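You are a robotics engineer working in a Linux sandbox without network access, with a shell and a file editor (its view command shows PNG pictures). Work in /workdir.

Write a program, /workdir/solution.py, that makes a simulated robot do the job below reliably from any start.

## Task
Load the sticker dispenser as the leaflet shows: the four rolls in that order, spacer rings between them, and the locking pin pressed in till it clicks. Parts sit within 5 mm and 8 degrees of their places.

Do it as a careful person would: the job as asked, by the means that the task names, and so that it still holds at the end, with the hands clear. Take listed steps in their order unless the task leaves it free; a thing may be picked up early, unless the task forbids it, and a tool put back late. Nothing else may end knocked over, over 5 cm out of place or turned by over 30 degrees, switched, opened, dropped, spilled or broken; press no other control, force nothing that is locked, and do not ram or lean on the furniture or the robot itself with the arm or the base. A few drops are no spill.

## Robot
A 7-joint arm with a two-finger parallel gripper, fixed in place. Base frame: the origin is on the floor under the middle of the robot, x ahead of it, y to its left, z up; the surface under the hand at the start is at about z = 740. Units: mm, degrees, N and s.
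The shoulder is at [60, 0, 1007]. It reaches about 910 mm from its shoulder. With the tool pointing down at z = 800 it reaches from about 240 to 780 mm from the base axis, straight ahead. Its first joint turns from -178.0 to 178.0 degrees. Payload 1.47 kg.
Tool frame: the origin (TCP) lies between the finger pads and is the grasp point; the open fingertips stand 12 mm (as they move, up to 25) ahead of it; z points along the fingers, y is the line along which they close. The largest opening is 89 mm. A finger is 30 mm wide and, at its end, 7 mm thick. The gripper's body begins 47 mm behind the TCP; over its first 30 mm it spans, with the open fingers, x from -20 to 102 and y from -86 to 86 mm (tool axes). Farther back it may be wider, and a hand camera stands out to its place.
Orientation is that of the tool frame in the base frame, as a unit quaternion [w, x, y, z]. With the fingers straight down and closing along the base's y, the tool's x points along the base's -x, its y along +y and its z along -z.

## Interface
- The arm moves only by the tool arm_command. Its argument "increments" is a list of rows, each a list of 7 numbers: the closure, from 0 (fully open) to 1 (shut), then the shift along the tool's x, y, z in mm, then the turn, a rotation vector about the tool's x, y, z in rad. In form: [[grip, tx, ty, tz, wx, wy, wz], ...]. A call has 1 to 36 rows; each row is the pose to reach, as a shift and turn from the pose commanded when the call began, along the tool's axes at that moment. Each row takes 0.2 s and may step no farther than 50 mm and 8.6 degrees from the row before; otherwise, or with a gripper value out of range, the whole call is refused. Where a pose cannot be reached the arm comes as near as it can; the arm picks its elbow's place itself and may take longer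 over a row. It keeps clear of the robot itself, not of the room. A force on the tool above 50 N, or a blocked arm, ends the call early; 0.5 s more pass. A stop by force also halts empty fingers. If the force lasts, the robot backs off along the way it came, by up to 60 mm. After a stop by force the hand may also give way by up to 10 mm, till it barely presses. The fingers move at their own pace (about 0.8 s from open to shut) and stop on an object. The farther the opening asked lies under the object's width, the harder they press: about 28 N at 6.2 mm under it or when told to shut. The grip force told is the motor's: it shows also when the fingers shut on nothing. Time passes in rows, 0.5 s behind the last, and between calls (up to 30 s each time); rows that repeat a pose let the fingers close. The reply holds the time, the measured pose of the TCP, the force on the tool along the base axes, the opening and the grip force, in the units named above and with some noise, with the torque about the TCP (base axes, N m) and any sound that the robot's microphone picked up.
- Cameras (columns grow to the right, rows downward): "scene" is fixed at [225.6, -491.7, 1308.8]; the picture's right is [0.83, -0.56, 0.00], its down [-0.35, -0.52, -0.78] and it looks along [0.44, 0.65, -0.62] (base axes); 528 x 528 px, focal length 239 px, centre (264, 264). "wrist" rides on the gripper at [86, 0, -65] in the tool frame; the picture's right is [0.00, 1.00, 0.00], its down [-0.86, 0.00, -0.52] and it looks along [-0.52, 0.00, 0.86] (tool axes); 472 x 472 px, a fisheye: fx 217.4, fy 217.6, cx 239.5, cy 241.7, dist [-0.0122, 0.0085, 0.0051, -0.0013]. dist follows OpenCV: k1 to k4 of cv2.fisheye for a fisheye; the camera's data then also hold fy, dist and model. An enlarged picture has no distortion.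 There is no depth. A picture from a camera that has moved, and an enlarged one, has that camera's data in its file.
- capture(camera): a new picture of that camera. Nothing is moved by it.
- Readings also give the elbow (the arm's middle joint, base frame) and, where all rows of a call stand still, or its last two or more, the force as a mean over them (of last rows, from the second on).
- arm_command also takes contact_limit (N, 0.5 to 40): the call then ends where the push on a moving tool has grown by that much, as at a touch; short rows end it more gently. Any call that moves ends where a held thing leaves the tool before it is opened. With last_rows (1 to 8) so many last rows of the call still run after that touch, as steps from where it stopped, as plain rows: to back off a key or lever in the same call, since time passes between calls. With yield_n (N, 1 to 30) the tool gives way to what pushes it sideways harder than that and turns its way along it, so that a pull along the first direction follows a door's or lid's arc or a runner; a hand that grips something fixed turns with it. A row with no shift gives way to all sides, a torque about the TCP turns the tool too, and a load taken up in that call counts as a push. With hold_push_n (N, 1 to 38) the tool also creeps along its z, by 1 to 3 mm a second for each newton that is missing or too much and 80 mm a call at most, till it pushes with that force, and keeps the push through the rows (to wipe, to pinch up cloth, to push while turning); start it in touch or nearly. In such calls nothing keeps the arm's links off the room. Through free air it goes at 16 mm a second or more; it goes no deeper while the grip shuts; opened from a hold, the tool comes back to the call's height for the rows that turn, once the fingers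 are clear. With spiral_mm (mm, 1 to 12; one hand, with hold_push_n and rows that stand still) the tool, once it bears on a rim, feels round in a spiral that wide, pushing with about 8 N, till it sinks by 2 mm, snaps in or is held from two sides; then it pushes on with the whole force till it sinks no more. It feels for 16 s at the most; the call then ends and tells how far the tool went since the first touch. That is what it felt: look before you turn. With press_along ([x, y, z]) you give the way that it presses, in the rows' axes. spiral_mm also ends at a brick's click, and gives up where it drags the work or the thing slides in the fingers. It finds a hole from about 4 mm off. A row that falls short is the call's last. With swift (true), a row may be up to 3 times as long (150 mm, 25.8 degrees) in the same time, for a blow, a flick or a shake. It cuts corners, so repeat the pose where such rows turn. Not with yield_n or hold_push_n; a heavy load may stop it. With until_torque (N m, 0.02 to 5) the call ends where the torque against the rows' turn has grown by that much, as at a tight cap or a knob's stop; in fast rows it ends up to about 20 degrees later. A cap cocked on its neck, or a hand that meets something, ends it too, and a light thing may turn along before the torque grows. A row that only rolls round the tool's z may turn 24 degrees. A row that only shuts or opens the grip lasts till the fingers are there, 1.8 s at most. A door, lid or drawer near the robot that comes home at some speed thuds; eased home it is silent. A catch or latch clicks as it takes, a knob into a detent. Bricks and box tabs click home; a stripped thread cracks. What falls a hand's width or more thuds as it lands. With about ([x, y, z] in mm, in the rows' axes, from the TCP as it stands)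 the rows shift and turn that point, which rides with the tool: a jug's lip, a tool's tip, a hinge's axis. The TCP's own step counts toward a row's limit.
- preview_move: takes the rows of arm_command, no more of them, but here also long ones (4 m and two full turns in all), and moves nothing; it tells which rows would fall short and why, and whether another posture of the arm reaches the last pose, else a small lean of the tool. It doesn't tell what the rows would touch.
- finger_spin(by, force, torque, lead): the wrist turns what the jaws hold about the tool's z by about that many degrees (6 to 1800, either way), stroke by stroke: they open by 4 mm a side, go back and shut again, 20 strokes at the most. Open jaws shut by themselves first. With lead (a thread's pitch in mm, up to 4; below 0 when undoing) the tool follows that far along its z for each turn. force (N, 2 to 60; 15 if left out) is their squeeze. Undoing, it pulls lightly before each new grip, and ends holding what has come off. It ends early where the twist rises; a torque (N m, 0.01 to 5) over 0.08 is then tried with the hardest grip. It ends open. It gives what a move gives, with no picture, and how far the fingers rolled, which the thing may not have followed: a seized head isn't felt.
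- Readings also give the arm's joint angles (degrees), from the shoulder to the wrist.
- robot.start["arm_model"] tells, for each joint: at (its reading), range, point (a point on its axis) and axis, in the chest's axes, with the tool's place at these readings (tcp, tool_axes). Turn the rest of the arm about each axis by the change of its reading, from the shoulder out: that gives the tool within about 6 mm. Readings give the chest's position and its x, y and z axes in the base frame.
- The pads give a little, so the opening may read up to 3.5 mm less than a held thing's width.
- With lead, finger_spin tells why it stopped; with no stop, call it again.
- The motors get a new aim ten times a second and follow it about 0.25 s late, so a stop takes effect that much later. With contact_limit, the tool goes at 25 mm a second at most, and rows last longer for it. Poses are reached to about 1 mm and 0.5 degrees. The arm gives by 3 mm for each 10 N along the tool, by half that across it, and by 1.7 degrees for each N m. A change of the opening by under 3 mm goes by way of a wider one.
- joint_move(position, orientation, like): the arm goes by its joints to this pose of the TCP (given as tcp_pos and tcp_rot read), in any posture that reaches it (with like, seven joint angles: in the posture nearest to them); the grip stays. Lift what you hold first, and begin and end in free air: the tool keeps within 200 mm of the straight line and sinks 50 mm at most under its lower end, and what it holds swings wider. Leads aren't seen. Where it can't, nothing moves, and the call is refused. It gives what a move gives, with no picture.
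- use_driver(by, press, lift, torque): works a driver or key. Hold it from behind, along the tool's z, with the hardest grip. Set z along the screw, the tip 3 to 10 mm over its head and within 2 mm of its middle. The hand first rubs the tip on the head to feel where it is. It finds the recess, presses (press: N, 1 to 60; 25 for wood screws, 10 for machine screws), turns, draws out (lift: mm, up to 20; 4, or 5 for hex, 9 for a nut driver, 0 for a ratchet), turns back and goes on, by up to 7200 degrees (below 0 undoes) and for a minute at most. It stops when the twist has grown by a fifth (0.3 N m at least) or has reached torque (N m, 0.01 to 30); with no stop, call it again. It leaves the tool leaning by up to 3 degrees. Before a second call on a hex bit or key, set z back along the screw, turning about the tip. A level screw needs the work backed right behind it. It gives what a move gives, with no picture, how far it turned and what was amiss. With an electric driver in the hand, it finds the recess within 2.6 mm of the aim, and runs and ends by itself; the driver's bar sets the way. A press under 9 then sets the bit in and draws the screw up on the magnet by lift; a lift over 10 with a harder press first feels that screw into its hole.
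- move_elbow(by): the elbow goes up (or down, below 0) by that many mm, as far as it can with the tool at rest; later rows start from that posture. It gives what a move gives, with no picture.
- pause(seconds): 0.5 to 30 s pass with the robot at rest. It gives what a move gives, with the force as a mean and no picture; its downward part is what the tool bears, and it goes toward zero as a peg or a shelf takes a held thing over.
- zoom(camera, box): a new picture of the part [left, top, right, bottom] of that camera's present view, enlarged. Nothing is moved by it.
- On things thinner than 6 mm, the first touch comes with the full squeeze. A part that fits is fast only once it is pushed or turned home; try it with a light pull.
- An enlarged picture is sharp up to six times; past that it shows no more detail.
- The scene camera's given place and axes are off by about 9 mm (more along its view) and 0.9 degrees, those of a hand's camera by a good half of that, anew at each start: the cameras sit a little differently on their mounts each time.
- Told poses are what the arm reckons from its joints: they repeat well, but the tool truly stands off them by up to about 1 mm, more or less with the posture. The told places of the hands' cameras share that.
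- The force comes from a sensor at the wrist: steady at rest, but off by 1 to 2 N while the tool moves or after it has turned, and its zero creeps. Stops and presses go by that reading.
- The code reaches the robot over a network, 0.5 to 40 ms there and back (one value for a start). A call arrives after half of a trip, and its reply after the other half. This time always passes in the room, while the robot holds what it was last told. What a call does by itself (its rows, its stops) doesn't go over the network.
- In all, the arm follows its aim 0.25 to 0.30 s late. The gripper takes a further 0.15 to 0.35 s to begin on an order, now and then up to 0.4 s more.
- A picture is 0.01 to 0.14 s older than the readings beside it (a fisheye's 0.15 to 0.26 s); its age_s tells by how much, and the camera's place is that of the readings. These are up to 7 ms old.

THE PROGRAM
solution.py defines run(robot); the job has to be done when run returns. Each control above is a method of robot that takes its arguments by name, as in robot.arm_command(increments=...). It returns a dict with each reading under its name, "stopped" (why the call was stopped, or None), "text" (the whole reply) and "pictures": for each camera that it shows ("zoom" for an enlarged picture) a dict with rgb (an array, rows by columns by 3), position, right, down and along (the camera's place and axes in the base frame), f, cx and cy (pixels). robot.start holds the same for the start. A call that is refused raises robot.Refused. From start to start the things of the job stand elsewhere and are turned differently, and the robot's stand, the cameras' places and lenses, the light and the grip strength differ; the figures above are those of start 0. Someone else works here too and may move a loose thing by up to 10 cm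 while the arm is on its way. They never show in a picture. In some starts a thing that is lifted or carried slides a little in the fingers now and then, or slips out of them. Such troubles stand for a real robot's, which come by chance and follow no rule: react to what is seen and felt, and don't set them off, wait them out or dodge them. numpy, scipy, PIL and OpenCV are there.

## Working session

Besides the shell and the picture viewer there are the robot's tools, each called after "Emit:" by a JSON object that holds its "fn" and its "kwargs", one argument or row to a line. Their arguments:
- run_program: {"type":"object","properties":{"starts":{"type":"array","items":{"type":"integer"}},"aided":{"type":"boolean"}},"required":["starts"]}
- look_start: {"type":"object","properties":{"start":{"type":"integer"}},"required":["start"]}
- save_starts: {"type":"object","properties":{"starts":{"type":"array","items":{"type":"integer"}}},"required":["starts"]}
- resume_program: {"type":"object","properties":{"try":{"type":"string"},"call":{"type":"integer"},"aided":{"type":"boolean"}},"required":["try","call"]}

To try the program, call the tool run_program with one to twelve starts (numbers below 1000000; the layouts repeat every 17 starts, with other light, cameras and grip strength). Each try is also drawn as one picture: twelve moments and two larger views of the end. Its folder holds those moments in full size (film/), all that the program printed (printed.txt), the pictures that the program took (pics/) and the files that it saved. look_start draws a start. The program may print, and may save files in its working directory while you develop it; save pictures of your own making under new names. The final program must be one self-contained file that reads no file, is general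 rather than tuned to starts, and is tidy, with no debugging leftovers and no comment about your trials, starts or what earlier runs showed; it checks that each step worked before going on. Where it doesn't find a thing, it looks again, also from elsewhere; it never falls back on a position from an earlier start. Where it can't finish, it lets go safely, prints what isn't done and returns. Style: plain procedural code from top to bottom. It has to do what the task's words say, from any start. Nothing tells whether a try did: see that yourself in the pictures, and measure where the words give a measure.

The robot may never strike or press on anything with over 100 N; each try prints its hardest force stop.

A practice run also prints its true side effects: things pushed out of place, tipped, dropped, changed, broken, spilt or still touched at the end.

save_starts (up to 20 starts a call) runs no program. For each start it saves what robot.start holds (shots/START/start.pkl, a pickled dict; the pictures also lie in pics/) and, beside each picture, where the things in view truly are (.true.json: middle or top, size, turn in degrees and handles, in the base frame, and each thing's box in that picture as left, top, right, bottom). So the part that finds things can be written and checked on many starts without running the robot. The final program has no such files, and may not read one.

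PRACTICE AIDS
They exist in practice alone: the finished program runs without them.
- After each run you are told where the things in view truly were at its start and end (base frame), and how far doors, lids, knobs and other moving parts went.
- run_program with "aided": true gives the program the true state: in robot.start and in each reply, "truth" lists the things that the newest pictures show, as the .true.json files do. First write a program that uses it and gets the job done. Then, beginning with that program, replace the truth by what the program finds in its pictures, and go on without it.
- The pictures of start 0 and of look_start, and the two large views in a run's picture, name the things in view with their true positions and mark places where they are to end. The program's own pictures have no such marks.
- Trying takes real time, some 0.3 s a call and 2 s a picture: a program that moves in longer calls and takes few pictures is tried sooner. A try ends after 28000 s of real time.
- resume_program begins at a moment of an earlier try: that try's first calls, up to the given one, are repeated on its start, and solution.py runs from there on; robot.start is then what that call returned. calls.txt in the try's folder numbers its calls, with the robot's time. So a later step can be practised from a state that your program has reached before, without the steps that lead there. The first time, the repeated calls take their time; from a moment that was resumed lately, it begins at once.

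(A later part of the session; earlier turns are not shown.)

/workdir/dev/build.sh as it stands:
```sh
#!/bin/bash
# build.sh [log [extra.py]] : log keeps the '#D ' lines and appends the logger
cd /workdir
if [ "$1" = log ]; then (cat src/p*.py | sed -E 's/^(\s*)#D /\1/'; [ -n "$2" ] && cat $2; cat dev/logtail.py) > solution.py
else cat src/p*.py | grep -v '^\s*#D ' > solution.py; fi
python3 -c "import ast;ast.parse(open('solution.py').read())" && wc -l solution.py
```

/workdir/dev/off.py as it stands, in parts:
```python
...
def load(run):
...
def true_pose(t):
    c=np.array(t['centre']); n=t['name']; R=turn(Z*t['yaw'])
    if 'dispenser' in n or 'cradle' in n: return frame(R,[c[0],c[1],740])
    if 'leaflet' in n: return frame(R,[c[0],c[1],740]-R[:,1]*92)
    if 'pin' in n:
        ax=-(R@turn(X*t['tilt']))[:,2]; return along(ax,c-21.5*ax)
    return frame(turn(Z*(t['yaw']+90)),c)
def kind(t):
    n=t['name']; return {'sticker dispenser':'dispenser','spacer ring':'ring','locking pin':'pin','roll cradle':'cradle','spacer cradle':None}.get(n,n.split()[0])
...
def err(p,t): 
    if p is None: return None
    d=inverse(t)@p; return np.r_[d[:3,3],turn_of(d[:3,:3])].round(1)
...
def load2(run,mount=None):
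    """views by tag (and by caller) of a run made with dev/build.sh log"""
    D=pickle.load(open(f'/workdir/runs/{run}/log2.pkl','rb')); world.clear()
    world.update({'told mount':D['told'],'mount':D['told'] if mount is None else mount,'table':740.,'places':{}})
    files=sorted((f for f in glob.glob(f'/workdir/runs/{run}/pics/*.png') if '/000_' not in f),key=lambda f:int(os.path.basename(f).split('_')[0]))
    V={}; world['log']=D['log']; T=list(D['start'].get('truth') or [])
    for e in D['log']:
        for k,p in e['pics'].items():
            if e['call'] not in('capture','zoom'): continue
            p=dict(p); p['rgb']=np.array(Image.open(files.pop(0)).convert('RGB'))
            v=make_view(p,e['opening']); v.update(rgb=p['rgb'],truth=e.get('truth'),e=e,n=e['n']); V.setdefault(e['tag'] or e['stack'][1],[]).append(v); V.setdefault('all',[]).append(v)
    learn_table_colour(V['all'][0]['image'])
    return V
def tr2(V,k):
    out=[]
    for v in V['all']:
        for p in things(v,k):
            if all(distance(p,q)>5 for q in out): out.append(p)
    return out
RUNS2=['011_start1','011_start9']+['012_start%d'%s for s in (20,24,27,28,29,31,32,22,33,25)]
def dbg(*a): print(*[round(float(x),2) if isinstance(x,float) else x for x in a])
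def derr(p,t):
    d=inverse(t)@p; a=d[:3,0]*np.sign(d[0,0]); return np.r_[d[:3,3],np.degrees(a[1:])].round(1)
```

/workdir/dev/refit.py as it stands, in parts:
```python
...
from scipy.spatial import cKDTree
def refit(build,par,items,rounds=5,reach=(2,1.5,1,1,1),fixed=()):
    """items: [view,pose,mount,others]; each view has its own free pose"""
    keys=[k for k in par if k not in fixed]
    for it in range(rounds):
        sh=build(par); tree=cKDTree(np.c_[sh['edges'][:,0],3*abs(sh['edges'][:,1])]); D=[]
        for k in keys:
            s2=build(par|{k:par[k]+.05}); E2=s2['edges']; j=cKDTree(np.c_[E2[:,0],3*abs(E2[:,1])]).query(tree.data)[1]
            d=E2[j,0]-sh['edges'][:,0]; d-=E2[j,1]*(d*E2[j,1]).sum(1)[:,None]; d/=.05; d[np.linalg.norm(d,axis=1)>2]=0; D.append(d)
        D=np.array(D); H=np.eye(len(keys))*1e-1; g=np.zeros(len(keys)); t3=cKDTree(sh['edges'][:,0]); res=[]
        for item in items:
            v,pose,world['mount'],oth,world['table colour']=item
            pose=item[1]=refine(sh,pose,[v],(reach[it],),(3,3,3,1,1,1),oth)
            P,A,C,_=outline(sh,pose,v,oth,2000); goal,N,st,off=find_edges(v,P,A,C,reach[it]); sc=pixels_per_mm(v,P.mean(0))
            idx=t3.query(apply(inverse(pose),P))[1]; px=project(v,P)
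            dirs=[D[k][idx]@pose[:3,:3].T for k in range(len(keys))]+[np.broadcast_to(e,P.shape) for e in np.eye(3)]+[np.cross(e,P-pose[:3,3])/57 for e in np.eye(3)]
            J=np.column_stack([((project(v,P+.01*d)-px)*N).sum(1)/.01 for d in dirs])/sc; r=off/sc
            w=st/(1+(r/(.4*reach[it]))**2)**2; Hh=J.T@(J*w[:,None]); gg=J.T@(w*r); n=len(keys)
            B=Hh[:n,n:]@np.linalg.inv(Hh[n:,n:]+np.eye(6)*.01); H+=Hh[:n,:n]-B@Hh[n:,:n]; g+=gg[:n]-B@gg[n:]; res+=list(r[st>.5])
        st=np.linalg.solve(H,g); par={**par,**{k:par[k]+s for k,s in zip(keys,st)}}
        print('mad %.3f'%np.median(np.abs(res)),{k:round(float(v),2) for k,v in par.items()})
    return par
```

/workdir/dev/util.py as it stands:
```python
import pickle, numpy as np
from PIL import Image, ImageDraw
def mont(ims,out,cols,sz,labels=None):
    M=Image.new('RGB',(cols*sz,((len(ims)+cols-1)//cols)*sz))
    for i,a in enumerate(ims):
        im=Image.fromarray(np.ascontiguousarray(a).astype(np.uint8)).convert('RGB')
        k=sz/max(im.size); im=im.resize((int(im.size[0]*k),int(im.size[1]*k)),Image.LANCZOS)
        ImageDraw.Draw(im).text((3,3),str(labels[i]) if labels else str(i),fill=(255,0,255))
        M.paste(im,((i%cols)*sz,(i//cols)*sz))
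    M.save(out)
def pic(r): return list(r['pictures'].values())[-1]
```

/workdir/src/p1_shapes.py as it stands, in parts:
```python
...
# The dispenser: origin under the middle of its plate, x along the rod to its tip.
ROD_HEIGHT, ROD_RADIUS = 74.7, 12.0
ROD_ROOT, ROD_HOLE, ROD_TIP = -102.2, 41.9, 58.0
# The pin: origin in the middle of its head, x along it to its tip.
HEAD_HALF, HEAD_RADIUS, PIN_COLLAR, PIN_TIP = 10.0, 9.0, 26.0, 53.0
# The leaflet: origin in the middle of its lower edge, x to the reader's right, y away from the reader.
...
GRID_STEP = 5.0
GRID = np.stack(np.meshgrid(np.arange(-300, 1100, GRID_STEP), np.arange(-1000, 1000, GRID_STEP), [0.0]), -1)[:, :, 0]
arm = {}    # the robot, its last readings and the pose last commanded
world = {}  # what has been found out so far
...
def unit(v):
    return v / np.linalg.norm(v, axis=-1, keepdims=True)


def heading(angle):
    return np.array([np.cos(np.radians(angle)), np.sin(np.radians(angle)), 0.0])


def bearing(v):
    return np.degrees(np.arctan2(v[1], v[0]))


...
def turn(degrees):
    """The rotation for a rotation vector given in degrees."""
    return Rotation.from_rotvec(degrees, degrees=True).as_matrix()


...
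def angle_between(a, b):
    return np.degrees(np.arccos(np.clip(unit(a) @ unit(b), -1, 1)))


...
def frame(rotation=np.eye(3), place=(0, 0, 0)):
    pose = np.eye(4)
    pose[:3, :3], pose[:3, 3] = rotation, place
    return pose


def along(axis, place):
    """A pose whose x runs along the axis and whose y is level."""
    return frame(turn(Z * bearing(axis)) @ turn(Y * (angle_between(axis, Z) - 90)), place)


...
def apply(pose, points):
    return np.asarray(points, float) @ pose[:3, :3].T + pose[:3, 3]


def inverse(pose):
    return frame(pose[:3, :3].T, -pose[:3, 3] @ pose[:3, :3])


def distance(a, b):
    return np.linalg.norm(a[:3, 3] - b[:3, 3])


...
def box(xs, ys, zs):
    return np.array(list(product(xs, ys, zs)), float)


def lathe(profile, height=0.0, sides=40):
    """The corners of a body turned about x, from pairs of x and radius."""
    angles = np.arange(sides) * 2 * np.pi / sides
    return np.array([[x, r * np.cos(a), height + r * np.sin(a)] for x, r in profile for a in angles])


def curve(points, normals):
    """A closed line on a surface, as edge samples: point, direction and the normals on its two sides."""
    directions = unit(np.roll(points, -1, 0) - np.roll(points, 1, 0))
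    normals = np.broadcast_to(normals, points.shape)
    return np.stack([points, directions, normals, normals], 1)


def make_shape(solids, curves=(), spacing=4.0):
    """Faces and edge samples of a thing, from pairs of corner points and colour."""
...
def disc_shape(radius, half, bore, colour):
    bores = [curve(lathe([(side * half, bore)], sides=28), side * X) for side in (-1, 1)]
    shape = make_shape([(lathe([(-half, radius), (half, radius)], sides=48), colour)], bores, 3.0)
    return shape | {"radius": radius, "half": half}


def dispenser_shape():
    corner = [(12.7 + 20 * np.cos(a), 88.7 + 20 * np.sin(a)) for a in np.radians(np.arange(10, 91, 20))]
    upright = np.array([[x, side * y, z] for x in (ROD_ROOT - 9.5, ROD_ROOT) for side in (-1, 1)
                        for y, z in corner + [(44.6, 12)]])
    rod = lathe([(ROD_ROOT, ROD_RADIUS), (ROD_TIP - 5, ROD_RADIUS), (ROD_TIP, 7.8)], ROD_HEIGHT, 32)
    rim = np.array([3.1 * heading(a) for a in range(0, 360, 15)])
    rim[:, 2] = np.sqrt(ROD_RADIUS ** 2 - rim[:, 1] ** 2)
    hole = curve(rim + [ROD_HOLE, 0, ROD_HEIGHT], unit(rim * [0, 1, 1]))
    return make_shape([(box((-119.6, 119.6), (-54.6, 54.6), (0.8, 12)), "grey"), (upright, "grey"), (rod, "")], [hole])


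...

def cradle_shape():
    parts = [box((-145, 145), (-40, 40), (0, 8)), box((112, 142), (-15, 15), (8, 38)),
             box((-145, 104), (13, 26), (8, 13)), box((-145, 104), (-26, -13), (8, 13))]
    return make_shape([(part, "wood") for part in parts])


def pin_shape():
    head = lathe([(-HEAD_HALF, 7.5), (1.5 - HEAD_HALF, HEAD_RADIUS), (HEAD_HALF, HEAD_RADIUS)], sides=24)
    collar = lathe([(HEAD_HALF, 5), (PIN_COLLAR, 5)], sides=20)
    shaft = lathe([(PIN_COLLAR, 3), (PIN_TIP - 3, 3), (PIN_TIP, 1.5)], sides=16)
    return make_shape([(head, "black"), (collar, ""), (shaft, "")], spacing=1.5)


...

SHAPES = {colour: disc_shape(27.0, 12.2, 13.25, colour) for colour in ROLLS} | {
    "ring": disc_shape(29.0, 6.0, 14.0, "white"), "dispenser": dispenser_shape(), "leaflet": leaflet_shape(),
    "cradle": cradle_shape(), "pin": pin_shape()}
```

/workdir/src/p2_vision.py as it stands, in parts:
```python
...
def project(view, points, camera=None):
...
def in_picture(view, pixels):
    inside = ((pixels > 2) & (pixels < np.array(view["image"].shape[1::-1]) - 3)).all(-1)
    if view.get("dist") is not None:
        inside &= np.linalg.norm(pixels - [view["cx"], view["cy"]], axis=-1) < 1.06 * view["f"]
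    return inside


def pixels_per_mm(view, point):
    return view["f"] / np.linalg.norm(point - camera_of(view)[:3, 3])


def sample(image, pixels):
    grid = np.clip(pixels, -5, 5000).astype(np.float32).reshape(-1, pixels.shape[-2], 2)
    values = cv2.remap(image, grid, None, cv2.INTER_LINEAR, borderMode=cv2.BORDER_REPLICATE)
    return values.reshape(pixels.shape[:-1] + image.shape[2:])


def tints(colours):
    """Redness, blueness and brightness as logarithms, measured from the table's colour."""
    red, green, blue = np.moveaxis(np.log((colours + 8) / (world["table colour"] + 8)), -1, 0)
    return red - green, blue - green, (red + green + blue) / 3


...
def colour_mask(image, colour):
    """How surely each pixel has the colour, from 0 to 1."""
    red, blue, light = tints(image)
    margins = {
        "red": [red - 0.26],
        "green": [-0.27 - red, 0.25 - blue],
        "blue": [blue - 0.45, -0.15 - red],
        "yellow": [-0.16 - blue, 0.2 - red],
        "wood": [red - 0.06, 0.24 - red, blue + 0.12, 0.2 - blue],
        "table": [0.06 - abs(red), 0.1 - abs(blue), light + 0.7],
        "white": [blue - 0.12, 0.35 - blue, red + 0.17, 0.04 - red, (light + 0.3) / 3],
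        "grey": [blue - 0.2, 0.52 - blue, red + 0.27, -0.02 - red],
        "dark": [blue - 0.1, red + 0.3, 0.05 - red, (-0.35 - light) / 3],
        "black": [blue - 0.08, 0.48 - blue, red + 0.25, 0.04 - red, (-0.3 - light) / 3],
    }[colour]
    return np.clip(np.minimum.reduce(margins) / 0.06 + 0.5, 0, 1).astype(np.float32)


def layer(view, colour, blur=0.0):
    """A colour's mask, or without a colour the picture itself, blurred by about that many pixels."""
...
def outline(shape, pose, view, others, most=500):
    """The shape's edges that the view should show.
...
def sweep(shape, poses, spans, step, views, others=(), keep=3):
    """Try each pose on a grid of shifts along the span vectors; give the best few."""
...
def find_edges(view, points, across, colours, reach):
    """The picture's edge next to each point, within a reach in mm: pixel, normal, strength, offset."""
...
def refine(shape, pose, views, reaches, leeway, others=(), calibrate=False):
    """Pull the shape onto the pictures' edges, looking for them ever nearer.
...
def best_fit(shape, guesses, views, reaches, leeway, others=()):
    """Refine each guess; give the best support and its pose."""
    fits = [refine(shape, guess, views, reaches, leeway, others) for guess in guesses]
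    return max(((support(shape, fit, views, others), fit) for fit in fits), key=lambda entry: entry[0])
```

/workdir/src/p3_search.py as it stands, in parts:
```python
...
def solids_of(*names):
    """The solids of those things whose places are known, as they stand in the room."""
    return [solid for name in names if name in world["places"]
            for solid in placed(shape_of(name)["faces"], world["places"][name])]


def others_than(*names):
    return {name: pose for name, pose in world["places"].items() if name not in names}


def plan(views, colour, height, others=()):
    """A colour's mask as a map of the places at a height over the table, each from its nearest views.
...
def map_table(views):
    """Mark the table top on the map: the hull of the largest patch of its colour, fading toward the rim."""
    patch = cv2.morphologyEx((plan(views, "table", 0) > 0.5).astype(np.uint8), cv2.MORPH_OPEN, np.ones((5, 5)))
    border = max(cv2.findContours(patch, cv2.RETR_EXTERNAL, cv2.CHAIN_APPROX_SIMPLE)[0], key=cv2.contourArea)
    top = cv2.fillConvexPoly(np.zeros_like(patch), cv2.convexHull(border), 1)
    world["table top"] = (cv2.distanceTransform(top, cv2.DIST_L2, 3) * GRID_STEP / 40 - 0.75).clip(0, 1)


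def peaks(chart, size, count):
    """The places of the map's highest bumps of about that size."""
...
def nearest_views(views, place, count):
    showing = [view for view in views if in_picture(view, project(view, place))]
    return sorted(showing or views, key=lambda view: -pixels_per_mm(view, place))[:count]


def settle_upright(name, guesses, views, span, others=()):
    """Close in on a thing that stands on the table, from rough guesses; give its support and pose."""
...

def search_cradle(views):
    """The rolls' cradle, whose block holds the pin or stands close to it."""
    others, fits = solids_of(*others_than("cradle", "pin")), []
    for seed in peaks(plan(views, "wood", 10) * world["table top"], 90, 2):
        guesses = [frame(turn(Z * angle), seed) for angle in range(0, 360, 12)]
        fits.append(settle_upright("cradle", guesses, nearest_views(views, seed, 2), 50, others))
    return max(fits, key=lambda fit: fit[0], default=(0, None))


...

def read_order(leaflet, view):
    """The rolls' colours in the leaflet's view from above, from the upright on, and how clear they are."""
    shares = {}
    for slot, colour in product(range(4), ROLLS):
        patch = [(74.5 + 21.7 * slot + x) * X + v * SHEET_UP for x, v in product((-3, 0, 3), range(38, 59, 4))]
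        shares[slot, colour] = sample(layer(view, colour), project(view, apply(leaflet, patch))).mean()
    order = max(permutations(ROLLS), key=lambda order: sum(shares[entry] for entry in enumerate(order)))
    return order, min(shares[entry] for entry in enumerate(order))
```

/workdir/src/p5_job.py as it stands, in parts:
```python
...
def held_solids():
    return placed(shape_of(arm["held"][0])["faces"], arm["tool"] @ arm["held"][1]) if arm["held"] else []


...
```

View /tmp/m.png

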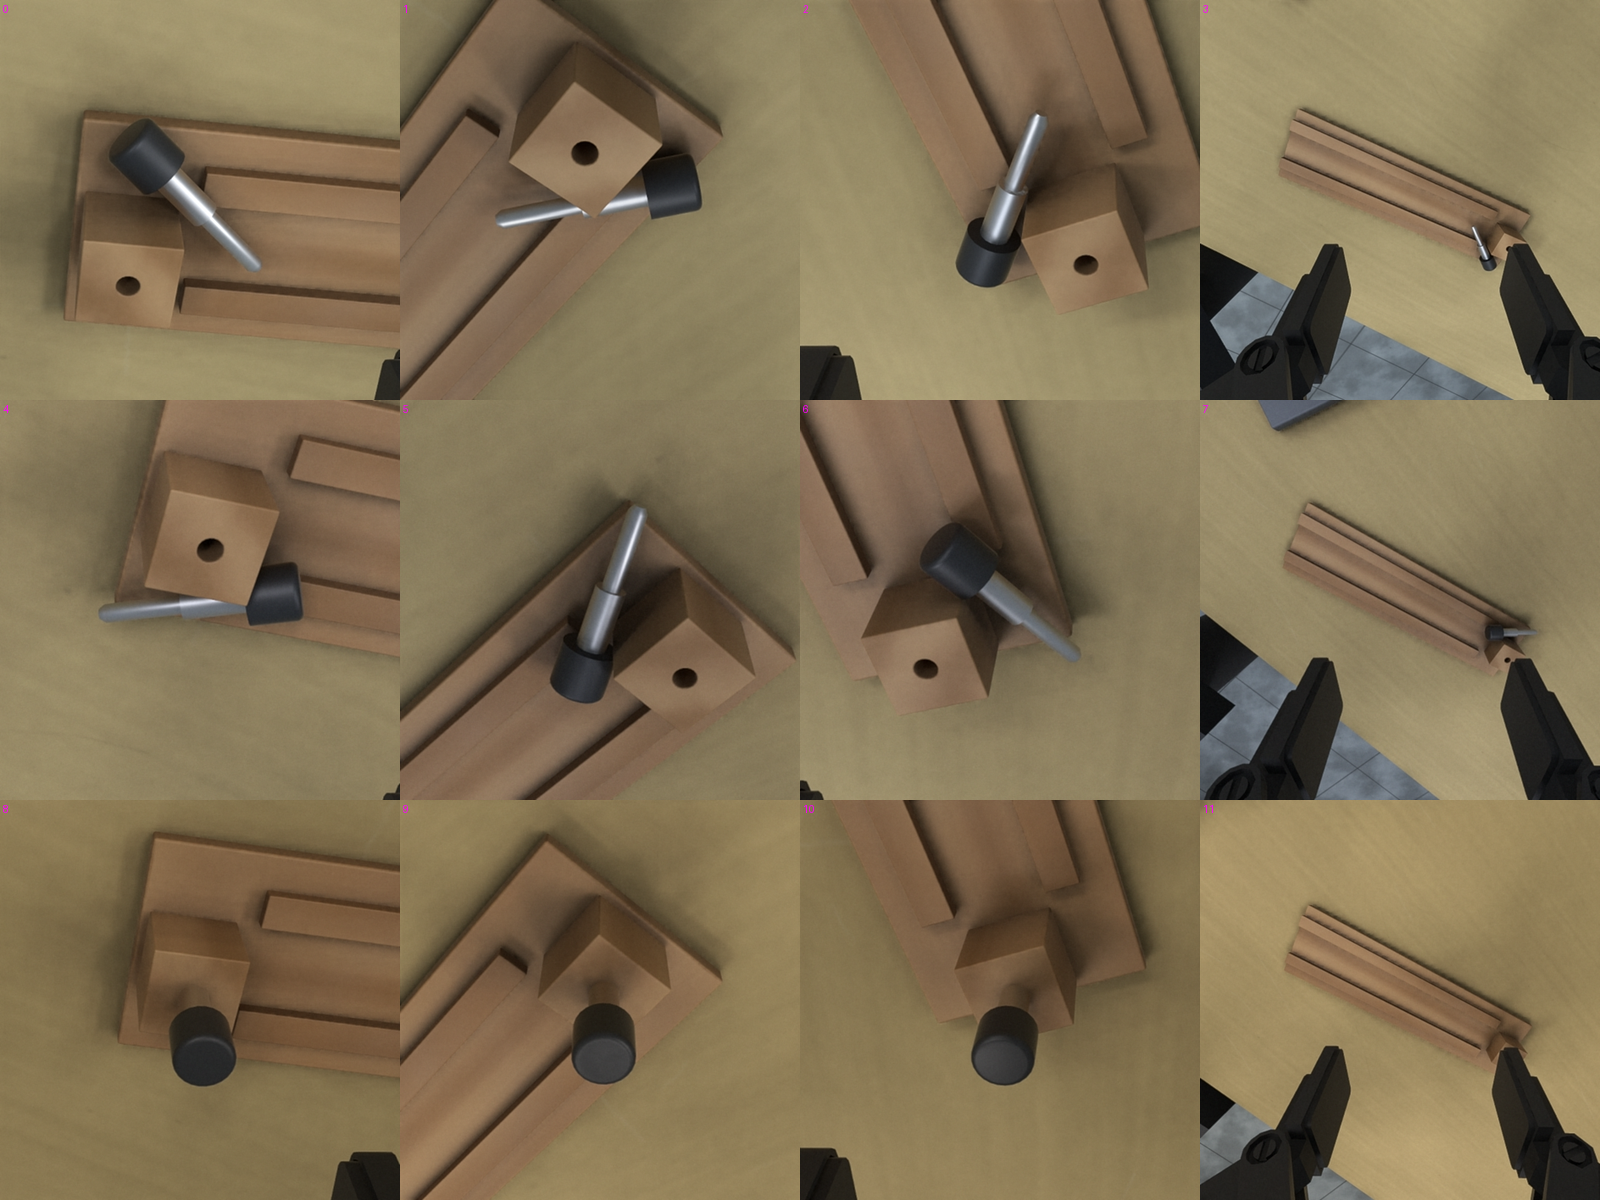

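```bash
cd /workdir && python3 - <<'E'
s=open('dev/refit.py').read()
a=s.index("            v,pose,world"); b=s.index("        st=np.linalg.solve")
s=s[:a]+'''            vs,pose,world['mount'],oth,world['table colour']=item
            pose=item[1]=refine(sh,pose,vs,(reach[it],),lee,oth); n=len(keys); Hh=np.zeros((n+6,n+6)); gg=np.zeros(n+6)
            for v in vs:
                P,A,C,_=outline(sh,pose,v,oth,2000)
                if len(P)<8: continue
                goal,N,st,off=find_edges(v,P,A,C,reach[it]); sc=pixels_per_mm(v,P.mean(0))
                idx=t3.query(apply(inverse(pose),P))[1]; px=project(v,P)
                dirs=[D[k][idx]@pose[:3,:3].T for k in range(len(keys))]+[np.broadcast_to(e,P.shape) for e in np.eye(3)]+[np.cross(e,P-pose[:3,3])/57 for e in np.eye(3)]
                J=np.column_stack([((project(v,P+.01*d)-px)*N).sum(1)/.01 for d in dirs])/sc; r=off/sc
                w=st/(1+(r/(.4*reach[it]))**2)**2; Hh+=J.T@(J*w[:,None]); gg+=J.T@(w*r); res+=list(r[st>.5])
            B=Hh[:n,n:]@np.linalg.inv(Hh[n:,n:]+np.diag(1/(np.array(lee)+1e-3)**2)*.1); H+=Hh[:n,:n]-B@Hh[n:,:n]; g+=gg[:n]-B@gg[n:]
'''+s[b:]
s=s.replace("fixed=()):","fixed=(),lee=(3,3,3,1,1,1)):").replace("print('mad","if it in(0,rounds-1): print('mad")
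open('dev/refit.py','w').write(s)
p='src/p2_vision.py'; s=open(p).read()
s=s.replace('''        "black": [''','''        "steel": [blue - 0.1, 0.5 - blue, red + 0.25, 0.04 - red],
        "black": [''')
open(p,'w').write(s)
E
cat > /tmp/a.py <<'E'
exec(open('/workdir/dev/refit.py').read())
I={'roll':[],'ring':[],'disp':[],'pin':[]}
for s in (35,36,38,39,40,41):
    V=load2('014_start%d'%s); L=world['log']; m=L[-1]['mount']; world['mount']=m; tc=world['table colour']; A=V['all']
    for i,v in enumerate(A):
        if v['e']['stack'][1]=='pick_disc' and A[i-1]['e']['stack'][1]=='pick_disc':
            pl=v['e']['places']; name=min(pl,key=lambda k:distance(pl[k],v['tool'])); world['places']=pl
            if name in('red','green') or name in('ring 1','ring 3'): I['ring' if 'ring' in name else 'roll'].append([A[i-3:i+1],pl[name],m,solids_of(*others_than(name)),tc])
        if v['e']['stack'][1]=='thread_disc' and A[i-2]['e']['stack'][1]=='thread_disc' and len(v['e']['places'])and v['e']['held'][0] in('blue','ring 1'):
            pl=v['e']['places']; world['places']=pl; d=pl['dispenser'].copy(); d[2,3]=740; arm.update(held=v['e']['held'],tool=v['tool'])
            I['disp'].append([[A[i-2],v]+(V['calibrate'] if v['e']['held'][0]=='blue' else []),d,m,held_solids()+solids_of(*others_than('dispenser')),tc])
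    if s in(35,41): I['pin'].append([V['pin'],tr2(V,'pin')[-1],m,[],tc])
    for v in A: v.pop('rgb')
    del V,A
refit(lambda p:disc_shape(p['r'],p['h'],p['b'],'green')|{'colours':np.array(['']*2000)},dict(r=27.,h=12.2,b=13.25),I['roll'])
refit(lambda p:disc_shape(p['r'],p['h'],p['b'],'white'),dict(r=29.,h=6.,b=14.),I['ring'])
def disp(p):
    corner = [(12.7 + 20 * np.cos(a), p['top']-20 + 20 * np.sin(a)) for a in np.radians(np.arange(10, 91, 20))]
    upright = np.array([[x, side * y, z] for x in (p['root'] - 9.5, p['root']) for side in (-1, 1) for y, z in corner + [(44.6, 12)]])
    rod = lathe([(p['root'], p['r']), (p['tip'] - p['ch'], p['r']), (p['tip'], p['r2'])], p['h'], 32)
    rim = np.array([p['hr'] * heading(a) for a in range(0, 360, 15)]); rim[:, 2] = np.sqrt(p['r'] ** 2 - rim[:, 1] ** 2)
    hole = curve(rim + [p['hole'], 0, p['h']], unit(rim * [0, 1, 1]))
    return make_shape([(box((-p['L'], p['L']), (-p['W'], p['W']), (p['z0'], p['z1'])), "grey"), (upright, "grey"), (rod, "")], [hole])
refit(disp,dict(top=108.7,root=-102.2,r=12.,tip=58.,ch=5.,r2=7.8,h=74.7,hr=3.1,hole=41.9,L=119.6,W=54.6,z0=.8,z1=12.),I['disp'],lee=(3,3,0,0,0,1))
def pin(p):
    head = lathe([(-p['h'], p['r']-p['f']), (p['f'] - p['h'], p['r']), (p['h']-p['f2'], p['r']), (p['h'], p['r']-p['f2'])], sides=24)
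    collar = lathe([(p['h'], p['rc']), (p['c'], p['rc'])], sides=20)
    shaft = lathe([(p['c'], p['rs']), (p['t'] - p['tl'], p['rs']), (p['t'], p['tr'])], sides=16)
    return make_shape([(head, "black"), (collar, "steel"), (shaft, "steel")], spacing=1.5)
par=dict(h=10.,r=9.,f=1.5,f2=.5,rc=5.,c=26.,rs=3.,t=53.,tl=3.,tr=1.5)
for it in I['pin']: world['mount']=it[2]; world['table colour']=it[4]; T=it[1]; it[1]=refine(pin(par),T,it[0],(4,3,2,1.5,1),(3,3,3,4,4,4)); print(derr(it[1],T))
refit(pin,par,I['pin'],rounds=6,reach=(1,1,.7,.7,.5,.5))
E
python3 /tmp/a.py
```

```text
Traceback (most recent call last):
  File "/tmp/a.py", line 6, in <module>
    if v['e']['stack'][1]=='pick_disc' and A[i-1]['e']['stack'][1]=='pick_disc':
       ~~~~~~~~~~~~~~~^^^
IndexError: list index out of range
```

```bash
cd /workdir && sed -i "s/world\['log'\]=D\['log'\];/world['log']=D['log']; [e['stack'].extend(['']*3) for e in D['log']];/" dev/off.py && python3 /tmp/a.py
```

```text
mad 0.378 {'r': 27.04, 'h': 12.03, 'b': 13.39}
mad 0.255 {'r': 27.11, 'h': 11.85, 'b': 13.33}
mad 0.266 {'r': 28.93, 'h': 5.96, 'b': 13.95}
mad 0.201 {'r': 28.87, 'h': 5.96, 'b': 14.03}
mad 0.325 {'top': 108.54, 'root': -102.19, 'r': 12.03, 'tip': 58.02, 'ch': 5.0, 'r2': 7.8, 'h': 74.83, 'hr': 3.03, 'hole': 41.97, 'L': 119.59, 'W': 54.58, 'z0': 1.52, 'z1': 12.45}
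mad 0.272 {'top': 108.45, 'root': -102.03, 'r': 12.06, 'tip': 58.2, 'ch': 5.0, 'r2': 7.84, 'h': 74.93, 'hr': 3.01, 'hole': 42.17, 'L': 119.62, 'W': 54.56, 'z0': 1.88, 'z1': 12.88}
[ 0.3 -0.4 -0.9  0.1 -0.5]
[-0.3  0.9 -0.6 -2.9 -1.6]
mad 0.202 {'h': 9.96, 'r': 8.92, 'f': 1.38, 'f2': 0.5, 'rc': 4.92, 'c': 26.0, 'rs': 3.0, 't': 53.05, 'tl': 2.74, 'tr': 1.63}
mad 0.119 {'h': 9.94, 'r': 8.75, 'f': 1.37, 'f2': 0.55, 'rc': 4.85, 'c': 26.18, 'rs': 3.04, 't': 53.25, 'tl': 1.92, 'tr': 1.86}
```

```bash
cd /workdir && python3 - <<'E'
p='src/p1_shapes.py'; s=open(p).read()
s=s.replace("ROD_HEIGHT, ROD_RADIUS = 74.7, 12.0\nROD_ROOT, ROD_HOLE, ROD_TIP = -102.2, 41.9, 58.0","ROD_HEIGHT, ROD_RADIUS = 75.0, 12.0\nROD_ROOT, ROD_HOLE, ROD_TIP = -102.0, 42.1, 58.1")
s=s.replace("HEAD_HALF, HEAD_RADIUS, PIN_COLLAR, PIN_TIP = 10.0, 9.0, 26.0, 53.0","HEAD_HALF, HEAD_RADIUS, PIN_COLLAR, PIN_TIP = 10.0, 8.9, 26.0, 53.0")
s=s.replace("(0.8, 12)), \"grey\")","(1.5, 12.6)), \"grey\")").replace("88.7 + 20","88.5 + 20").replace("3.1 * heading(a)","3.05 * heading(a)")
s=s.replace('''    head = lathe([(-HEAD_HALF, 7.5), (1.5 - HEAD_HALF, HEAD_RADIUS), (HEAD_HALF, HEAD_RADIUS)], sides=24)
    collar = lathe([(HEAD_HALF, 5), (PIN_COLLAR, 5)], sides=20)
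    shaft = lathe([(PIN_COLLAR, 3), (PIN_TIP - 3, 3), (PIN_TIP, 1.5)], sides=16)
    return make_shape([(head, "black"), (collar, ""), (shaft, "")], spacing=1.5)''','''    head = lathe([(-HEAD_HALF, 7.5), (1.4 - HEAD_HALF, HEAD_RADIUS), (HEAD_HALF - 0.6, HEAD_RADIUS), (HEAD_HALF, 8.3)], sides=24)
    collar = lathe([(HEAD_HALF, 4.9), (PIN_COLLAR, 4.9)], sides=20)
    shaft = lathe([(PIN_COLLAR, 3), (PIN_TIP - 2, 3), (PIN_TIP, 1.8)], sides=16)
    return make_shape([(head, "black"), (collar, "steel"), (shaft, "steel")], spacing=1.5)''')
s=s.replace("disc_shape(27.0, 12.2, 13.25, colour)","disc_shape(27.0, 11.9, 13.3, colour)").replace('disc_shape(29.0, 6.0, 14.0, "white")','disc_shape(28.85, 5.95, 14.0, "white")')
open(p,'w').write(s)
E
cat > /tmp/a.py <<'E'
exec(open('/workdir/dev/off.py').read())
for s in (35,36,37,38,39,40,41,42):
    V=load2('014_start%d'%s); world['mount']=world['log'][-1]['mount']; H={}
    for v in V['check_held_disc'][::2]:
        name,h=v['e']['held']; k=name.split()[0]; sh=SHAPES[k]; p=refine(sh,v['tool']@h,[v],(3,2,1.5,1,1),(3,3,3,4,4,4))
        t=min((np.array(t['centre']) for t in v['truth'] if kind(t)==k),key=lambda c:np.linalg.norm(c-p[:3,3]))
        H.setdefault(k=='ring',[]).append(v['tool'][:3,:3].T@(p[:3,3]-t))
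    print(s,np.mean(H[False],0),np.mean(H[True],0))
E
python3 /tmp/a.py
```

```text
35 [-0.05 -0.15  0.38] [-0.41  0.09  0.24]
36 [-0.45 -1.3   0.77] [-0.28 -1.14  0.42]
37 [-1.19 -0.5   0.71] [-0.95 -0.52  1.08]
38 [-1.35 -0.81  0.24] [-1.36 -1.    0.19]
39 [-0.52  0.15 -0.01] [-0.28  0.14 -0.02]
40 [ 0.27  0.92 -0.29] [ 0.13  1.04 -0.5 ]
41 [ 0.24 -0.06 -0.67] [-0.05 -0.52 -0.81]
42 [-0.88 -0.44  0.6 ] [-0.19 -0.59  0.01]
```

```bash
cd /workdir && cat > /tmp/a.py <<'E'
exec(open('/workdir/dev/off.py').read())
V=load2('014_start36'); print([t for v in V['all'] for t in v['truth'] if 'spacer cradle' in t['name']][:1])
L=[v for v in V['look_at_disc']]
ims=[L[i]['rgb'] for i in (2,3,10,11)]+[v['rgb'] for v in V['survey2']][1:]
mont(ims,'/tmp/m.png',4,400)
E
python3 /tmp/a.py
```

```text
[{'name': 'spacer cradle', 'centre': [417.0, 338.0, 747.0], 'size': [160.0, 80.0, 13.0], 'yaw': -89.0, 'tilt': 0, 'foot_top_z': [740.0, 753.0]}]
```

View /tmp/m.png

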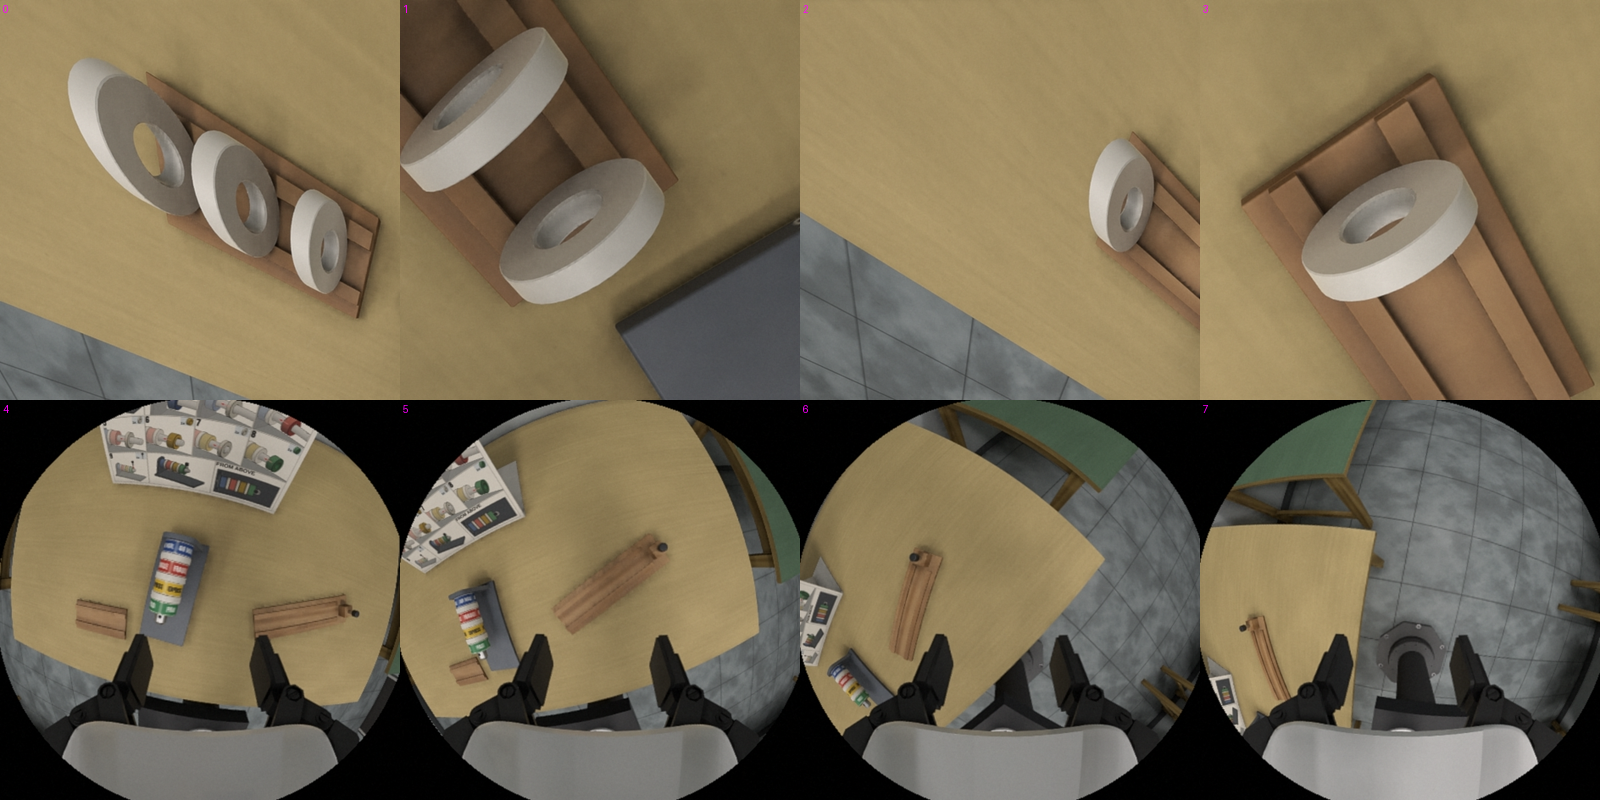

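```bash
cd /workdir && python3 - <<'E'
p='src/p1_shapes.py'; s=open(p).read()
a=s.index("def cradle_shape"); b=s.index("def pin_shape")
s=s[:a]+'''def cradle_shape(half, rails_end, *extras):
    rails = [box((5 - half, rails_end), (13 * side, 26 * side), (8, 13)) for side in (-1, 1)]
    return make_shape([(part, "wood") for part in (box((-half, half), (-40, 40), (1, 8)), *rails, *extras)])


'''+s[b:]
s=s.replace('''    "cradle": cradle_shape(), "pin": pin_shape()}''','''    "cradle": cradle_shape(145, 104, box((112, 142), (-15, 15), (8, 38))), "tray": cradle_shape(80, 75),
    "pin": pin_shape()}''')
open(p,'w').write(s)
p='src/p3_search.py'; s=open(p).read()
a=s.index("def search_cradle"); b=s.index("def read_order")
s=s[:a]+'''def slide_cradle(name, pose, span, views, others):
    """Settle where a cradle ends and which way round it stands; give its support and pose."""
    both = [pose, pose @ frame(turn(Z * 180))]
    guesses = [guess for _, guess in sweep(SHAPES[name], both, [span * pose[:3, 0], 4 * pose[:3, 1]], 3, views, others)]
    return best_fit(SHAPES[name], guesses, views, (5, 4, 3, 2, 1.5), (6, 6, 0.5, 0, 0, 2), others)


def place_cradles(views):
    """Note where the wooden things stand: the rolls' long cradle and the rings' short tray."""
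    others, fits = solids_of(*others_than("cradle", "tray")), {}
    wood = plan(views, "wood", 8, others) * world["table top"]
    patches = cv2.morphologyEx((wood > 0.4).astype(np.uint8), cv2.MORPH_CLOSE, np.ones((7, 7)))
    borders = sorted(cv2.findContours(patches, cv2.RETR_EXTERNAL, cv2.CHAIN_APPROX_NONE)[0], key=cv2.contourArea)[::-1]
    for name, border in zip(("cradle", "tray"), borders):
        middle, (length, width), angle = cv2.minAreaRect(border)
        seed = GRID[0, 0] + [middle[0] * GRID_STEP, middle[1] * GRID_STEP, world["table"]]
        guesses = [frame(turn(Z * (angle + 90 * (length < width) + more)), seed) for more in range(-12, 13, 6)]
        near = nearest_views(views, seed, 2)
        share, pose = slide_cradle(name, settle_upright(name, guesses, near, 30, others)[1], 60, near, others)
        #D dbg(name, share, pose[:3, 3], bearing(pose[:, 0]))
        if share > 0.25:
            world["places"][name] = pose


def search_pin(views):
    """The places of small black spots with table or wood all round them, the clearest first."""
    others, charts = solids_of("leaflet", "dispenser", *world["loaded"]), []
    for height in 12, 35, 58:
        around = cv2.GaussianBlur(plan(views, "table", height) + plan(views, "wood", height), (0, 0), 25 / GRID_STEP)
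        charts.append(3 * plan(views, "black", height, others) * around.clip(0, 1) ** 3)
    return peaks(np.maximum.reduce(charts) * np.sqrt(world["table top"]), 20, 4)


def locate_head(place, span, views):
    """The point within a span round a place at which the pictures agree on a dark, colourless spot."""
    ticks, votes = np.arange(-span, span + 1, span / 20), []
    points = box(place[0] + ticks, place[1] + ticks, [0]) + np.outer(world["table"] + np.arange(8, 70, 2), Z)[:, None]
    for view in views:
        scale, pixels = pixels_per_mm(view, place), project(view, points)
        dark = -tints(view["image"])[2].astype(np.float32)
        spot = cv2.GaussianBlur(dark, (0, 0), 6 * scale) - cv2.GaussianBlur(dark, (0, 0), 16 * scale)
        votes.append(sample(spot * layer(view, "steel", 6 * scale), pixels) * in_picture(view, pixels))
    agreed = np.sqrt(np.clip(votes, 0, None)).sum(0)
    return points[np.unravel_index(agreed.argmax(), agreed.shape)]


def fit_pin(place, span, views, others):
    """Find the pin within a span round a place, standing on its tip or lying; give its support and pose."""
    shape, head = SHAPES["pin"], locate_head(place, span, views)
    if head[2] > world["table"] + 42:
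        guesses, leeway = [along(-Z, head)], (3, 3, 3, 1, 1, 0)
    else:
        guesses = [along(heading(angle) + rise * Z, head) for angle in range(0, 360, 6) for rise in (-0.3, -0.1, 0.1, 0.3)
                   if head[2] + PIN_TIP * rise > world["table"] - 6]
        leeway = (3, 3, 3, 5, 5, 5)
    rough = sweep(shape, guesses, [2 * X, 2 * Y, 4 * Z], 2, views, others, 4)
    return best_fit(shape, [pose for _, pose in rough], views, (4, 3, 2, 1.5, 1, 1), leeway, others)


'''+s[b:]
open(p,'w').write(s)
E
cat > /tmp/a.py <<'E'
exec(open('/workdir/dev/off.py').read())
rng=np.random.default_rng(0); d0=dbg; dbg=lambda *a:0
M=pickle.load(open('/workdir/dev/mounts.pkl','rb')); F=pickle.load(open('/workdir/dev/discfits.pkl','rb'))
def cerr(k,V):
    T=[true_pose(t) for v in V['all'] for t in v['truth'] if t['name']==('roll cradle' if k=='cradle' else 'spacer cradle')]
    e=err(world['places'].get(k),T[-1]) if T else None
    return None if e is None else e[[0,1,5]]
for run in ['014_start%d'%s for s in range(35,43)]+RUNS2:
    V=load2(run); t0=time.time()
    if '014' in run:
        W=pickle.load(open(f'/workdir/runs/{run}/world.pkl','rb')); world.update(W); S=V['survey2']
    else:
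        world['mount']=M[run][0]; world['places']={'dispenser':M[run][1],'leaflet':M[run][2]}|{k:p for r,k,p in F if r==run}; world['loaded']={}; S=V['survey']
    map_table(S); T=tr2(V,'pin')[-1]; place_cradles(S); t1=time.time(); e=cerr('cradle',V),cerr('tray',V)
    seeds=[int(np.linalg.norm((q-T[:3,3])[:2])) for q in search_pin(S)]; t2=time.time(); W=V['pin']
    if 'cradle' in world['places']: sc,world['places']['cradle']=slide_cradle('cradle',world['places']['cradle'],30,W,solids_of(*others_than('cradle')))
    s2,p=fit_pin(T[:3,3]+rng.uniform(-15,15,3),40,W,solids_of(*world['places']))
    print(run[-2:],*e,seeds,'%.2f'%sc,cerr('cradle',V),'pin %.2f'%s2,(p-T)[:3,3].round(1),round(angle_between(p[:3,0],T[:3,0]),1),'%.1f %.1f %.1f'%(t1-t0,t2-t1,time.time()-t2))
E
python3 /tmp/a.py
```

```text
35 [-2.7  1.8 -0.4] [-1.1  1.5 -0. ] [2, 31, 386, 1055] 0.38 [-0.5 -0.3 -0.1] pin 0.70 [ 0.4 -0.3 -0.7] 0.8 3.7 9.0 2.4
36 [0.  0.8 0.1] [-1.4  1.4  0.2] [8, 30, 37, 319] 0.38 [-0.1  0.5  0.1] pin 0.66 [0.  0.5 0.4] 1.1 3.8 9.9 0.5
37 [-0.4 -0.2 -0.3] [  2.3   2.4 179.4] [4, 34, 32, 254] 0.33 [ 0.7  0.6 -1.1] pin 0.68 [-0.4 -0.3  0.3] 0.0 3.4 7.7 0.5
38 [-3.9  0.2  0.3] [-1.   0.3  1. ] [10, 37, 37, 259] 0.25 [-1.7 -1.1  0.3] pin 0.56 [-0.4  2.2  2.2] 1.0 4.1 8.2 0.6
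39 [-0.4  1.   0.4] [  -1.1    0.7 -179.7] [15, 47, 38, 1090] 0.37 [0.7 0.2 0.2] pin 0.62 [-0.3 -0.1  0.4] 0.1 3.3 10.1 0.6
40 [-1.4  1.2  0.1] [-2.   1.5  0. ] [10, 38, 38, 1089] 0.37 [0.1 0.7 0. ] pin 0.63 [ 1.1 -0.4  0.5] 0.3 4.3 10.3 0.6
41 [0.3 0.9 0.1] [-3.1  0.7 -0.1] [2, 34, 27, 341] 0.36 [-0.3  0.1  0.1] pin 0.69 [ 0.3  0.8 -0.4] 3.3 3.5 9.2 2.6
42 [-0.  -1.3  1.1] [3.  0.2 0.8] [11, 41, 186, 38] 0.22 [ 0.9  1.6 -0.6] pin 0.49 [ 0.1 -0.7  3.3] 0.2 3.8 10.3 0.6
t1 [ -1.9  17.9 180. ] [  1.   -0.5 180. ] [2, 33, 529, 1118] 0.12 [-0.2 11.5  1.3] pin 0.54 [0.  0.9 0.7] 0.1 2.2 3.5 2.4
t9 [-525.8   -4.7 -173.9] [524.  -45.1 174.5] [34, 2, 66, 697] 0.00 [-496.4    2.5 -173.9] pin 0.49 [0.8 0.6 0. ] 0.3 2.5 3.3 0.3
20 [ 0.5  1.5 -0. ] [-0.5  2.8  0.8] [4, 33, 33, 309] 0.21 [-1.   0.1  0.3] pin 0.54 [ 1.2 -0.3  1.1] 0.2 2.4 3.6 0.4
24 [1.1 1.2 0.2] [  -0.8    3.4 -179.9] [20, 12, 95, 294] 0.22 [ 0.6  2.5 -0.8] pin 0.64 [ 0.7 -1.  -0.9] 1.7 2.6 3.7 2.4
27 [-2.3  1.9  0.5] [-1.3 -0.9  1.2] [349, 35, 1067, 353] 0.29 [ 0.5 -0.2  0.8] pin 0.43 [ 0.  -1.   6.5] 5.7 2.6 3.4 2.3
28 [2.8 2.8 0.5] [   0.6    1.7 -179.7] [1, 30, 31, 702] 0.31 [ 0.4  0.4 -0.1] pin 0.61 [ 2.8 -3.6 -0.8] 0.5 2.6 3.5 2.4
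29 [-1.9 -4.   0.3] [  -2.8   -1.6 -178.1] [10, 1086, 41, 1105] 0.30 [-0.8 -1.9  0.2] pin 0.57 [ 1.1  1.7 -0.3] 0.9 2.8 3.5 0.4
31 [-3.7  3.2 -0.4] [-1.3  0.3  0.1] [59, 24, 11, 1031] 0.21 [-0.7 -0.3  0.4] pin 0.33 [ 3.5 -2.7 -0.5] 3.2 2.3 3.6 0.5
32 [-0.4  0.4 -0.4] [ -0.6   1.  179.7] [3, 29, 32, 132] 0.28 [-0.6  0.6 -0.4] pin 0.53 [-0.4  0.2  0.8] 2.7 2.4 3.7 2.3
22 [-0.6  1.4  0.4] [  -1.5    0.4 -179.6] [22, 1058, 8, 52] 0.32 [-0.4  0.7  0.1] pin 0.57 [0.5 0.6 0.7] 0.2 2.6 4.1 0.4
33 [-1.6  2.  -0. ] [-1.8  0.2  0.5] [21, 1083, 53, 1100] 0.38 [-0.5  0.6  0. ] pin 0.63 [ 0.8 -0.2  0.5] 0.5 2.5 3.6 0.4
25 [-1.3 -3.1  0.3] [1.  2.6 0.5] [16, 113, 46, 292] 0.32 [ 0.  -0.9  0.1] pin 0.49 [0.4 0.4 0.3] 0.4 2.6 3.9 0.5
```

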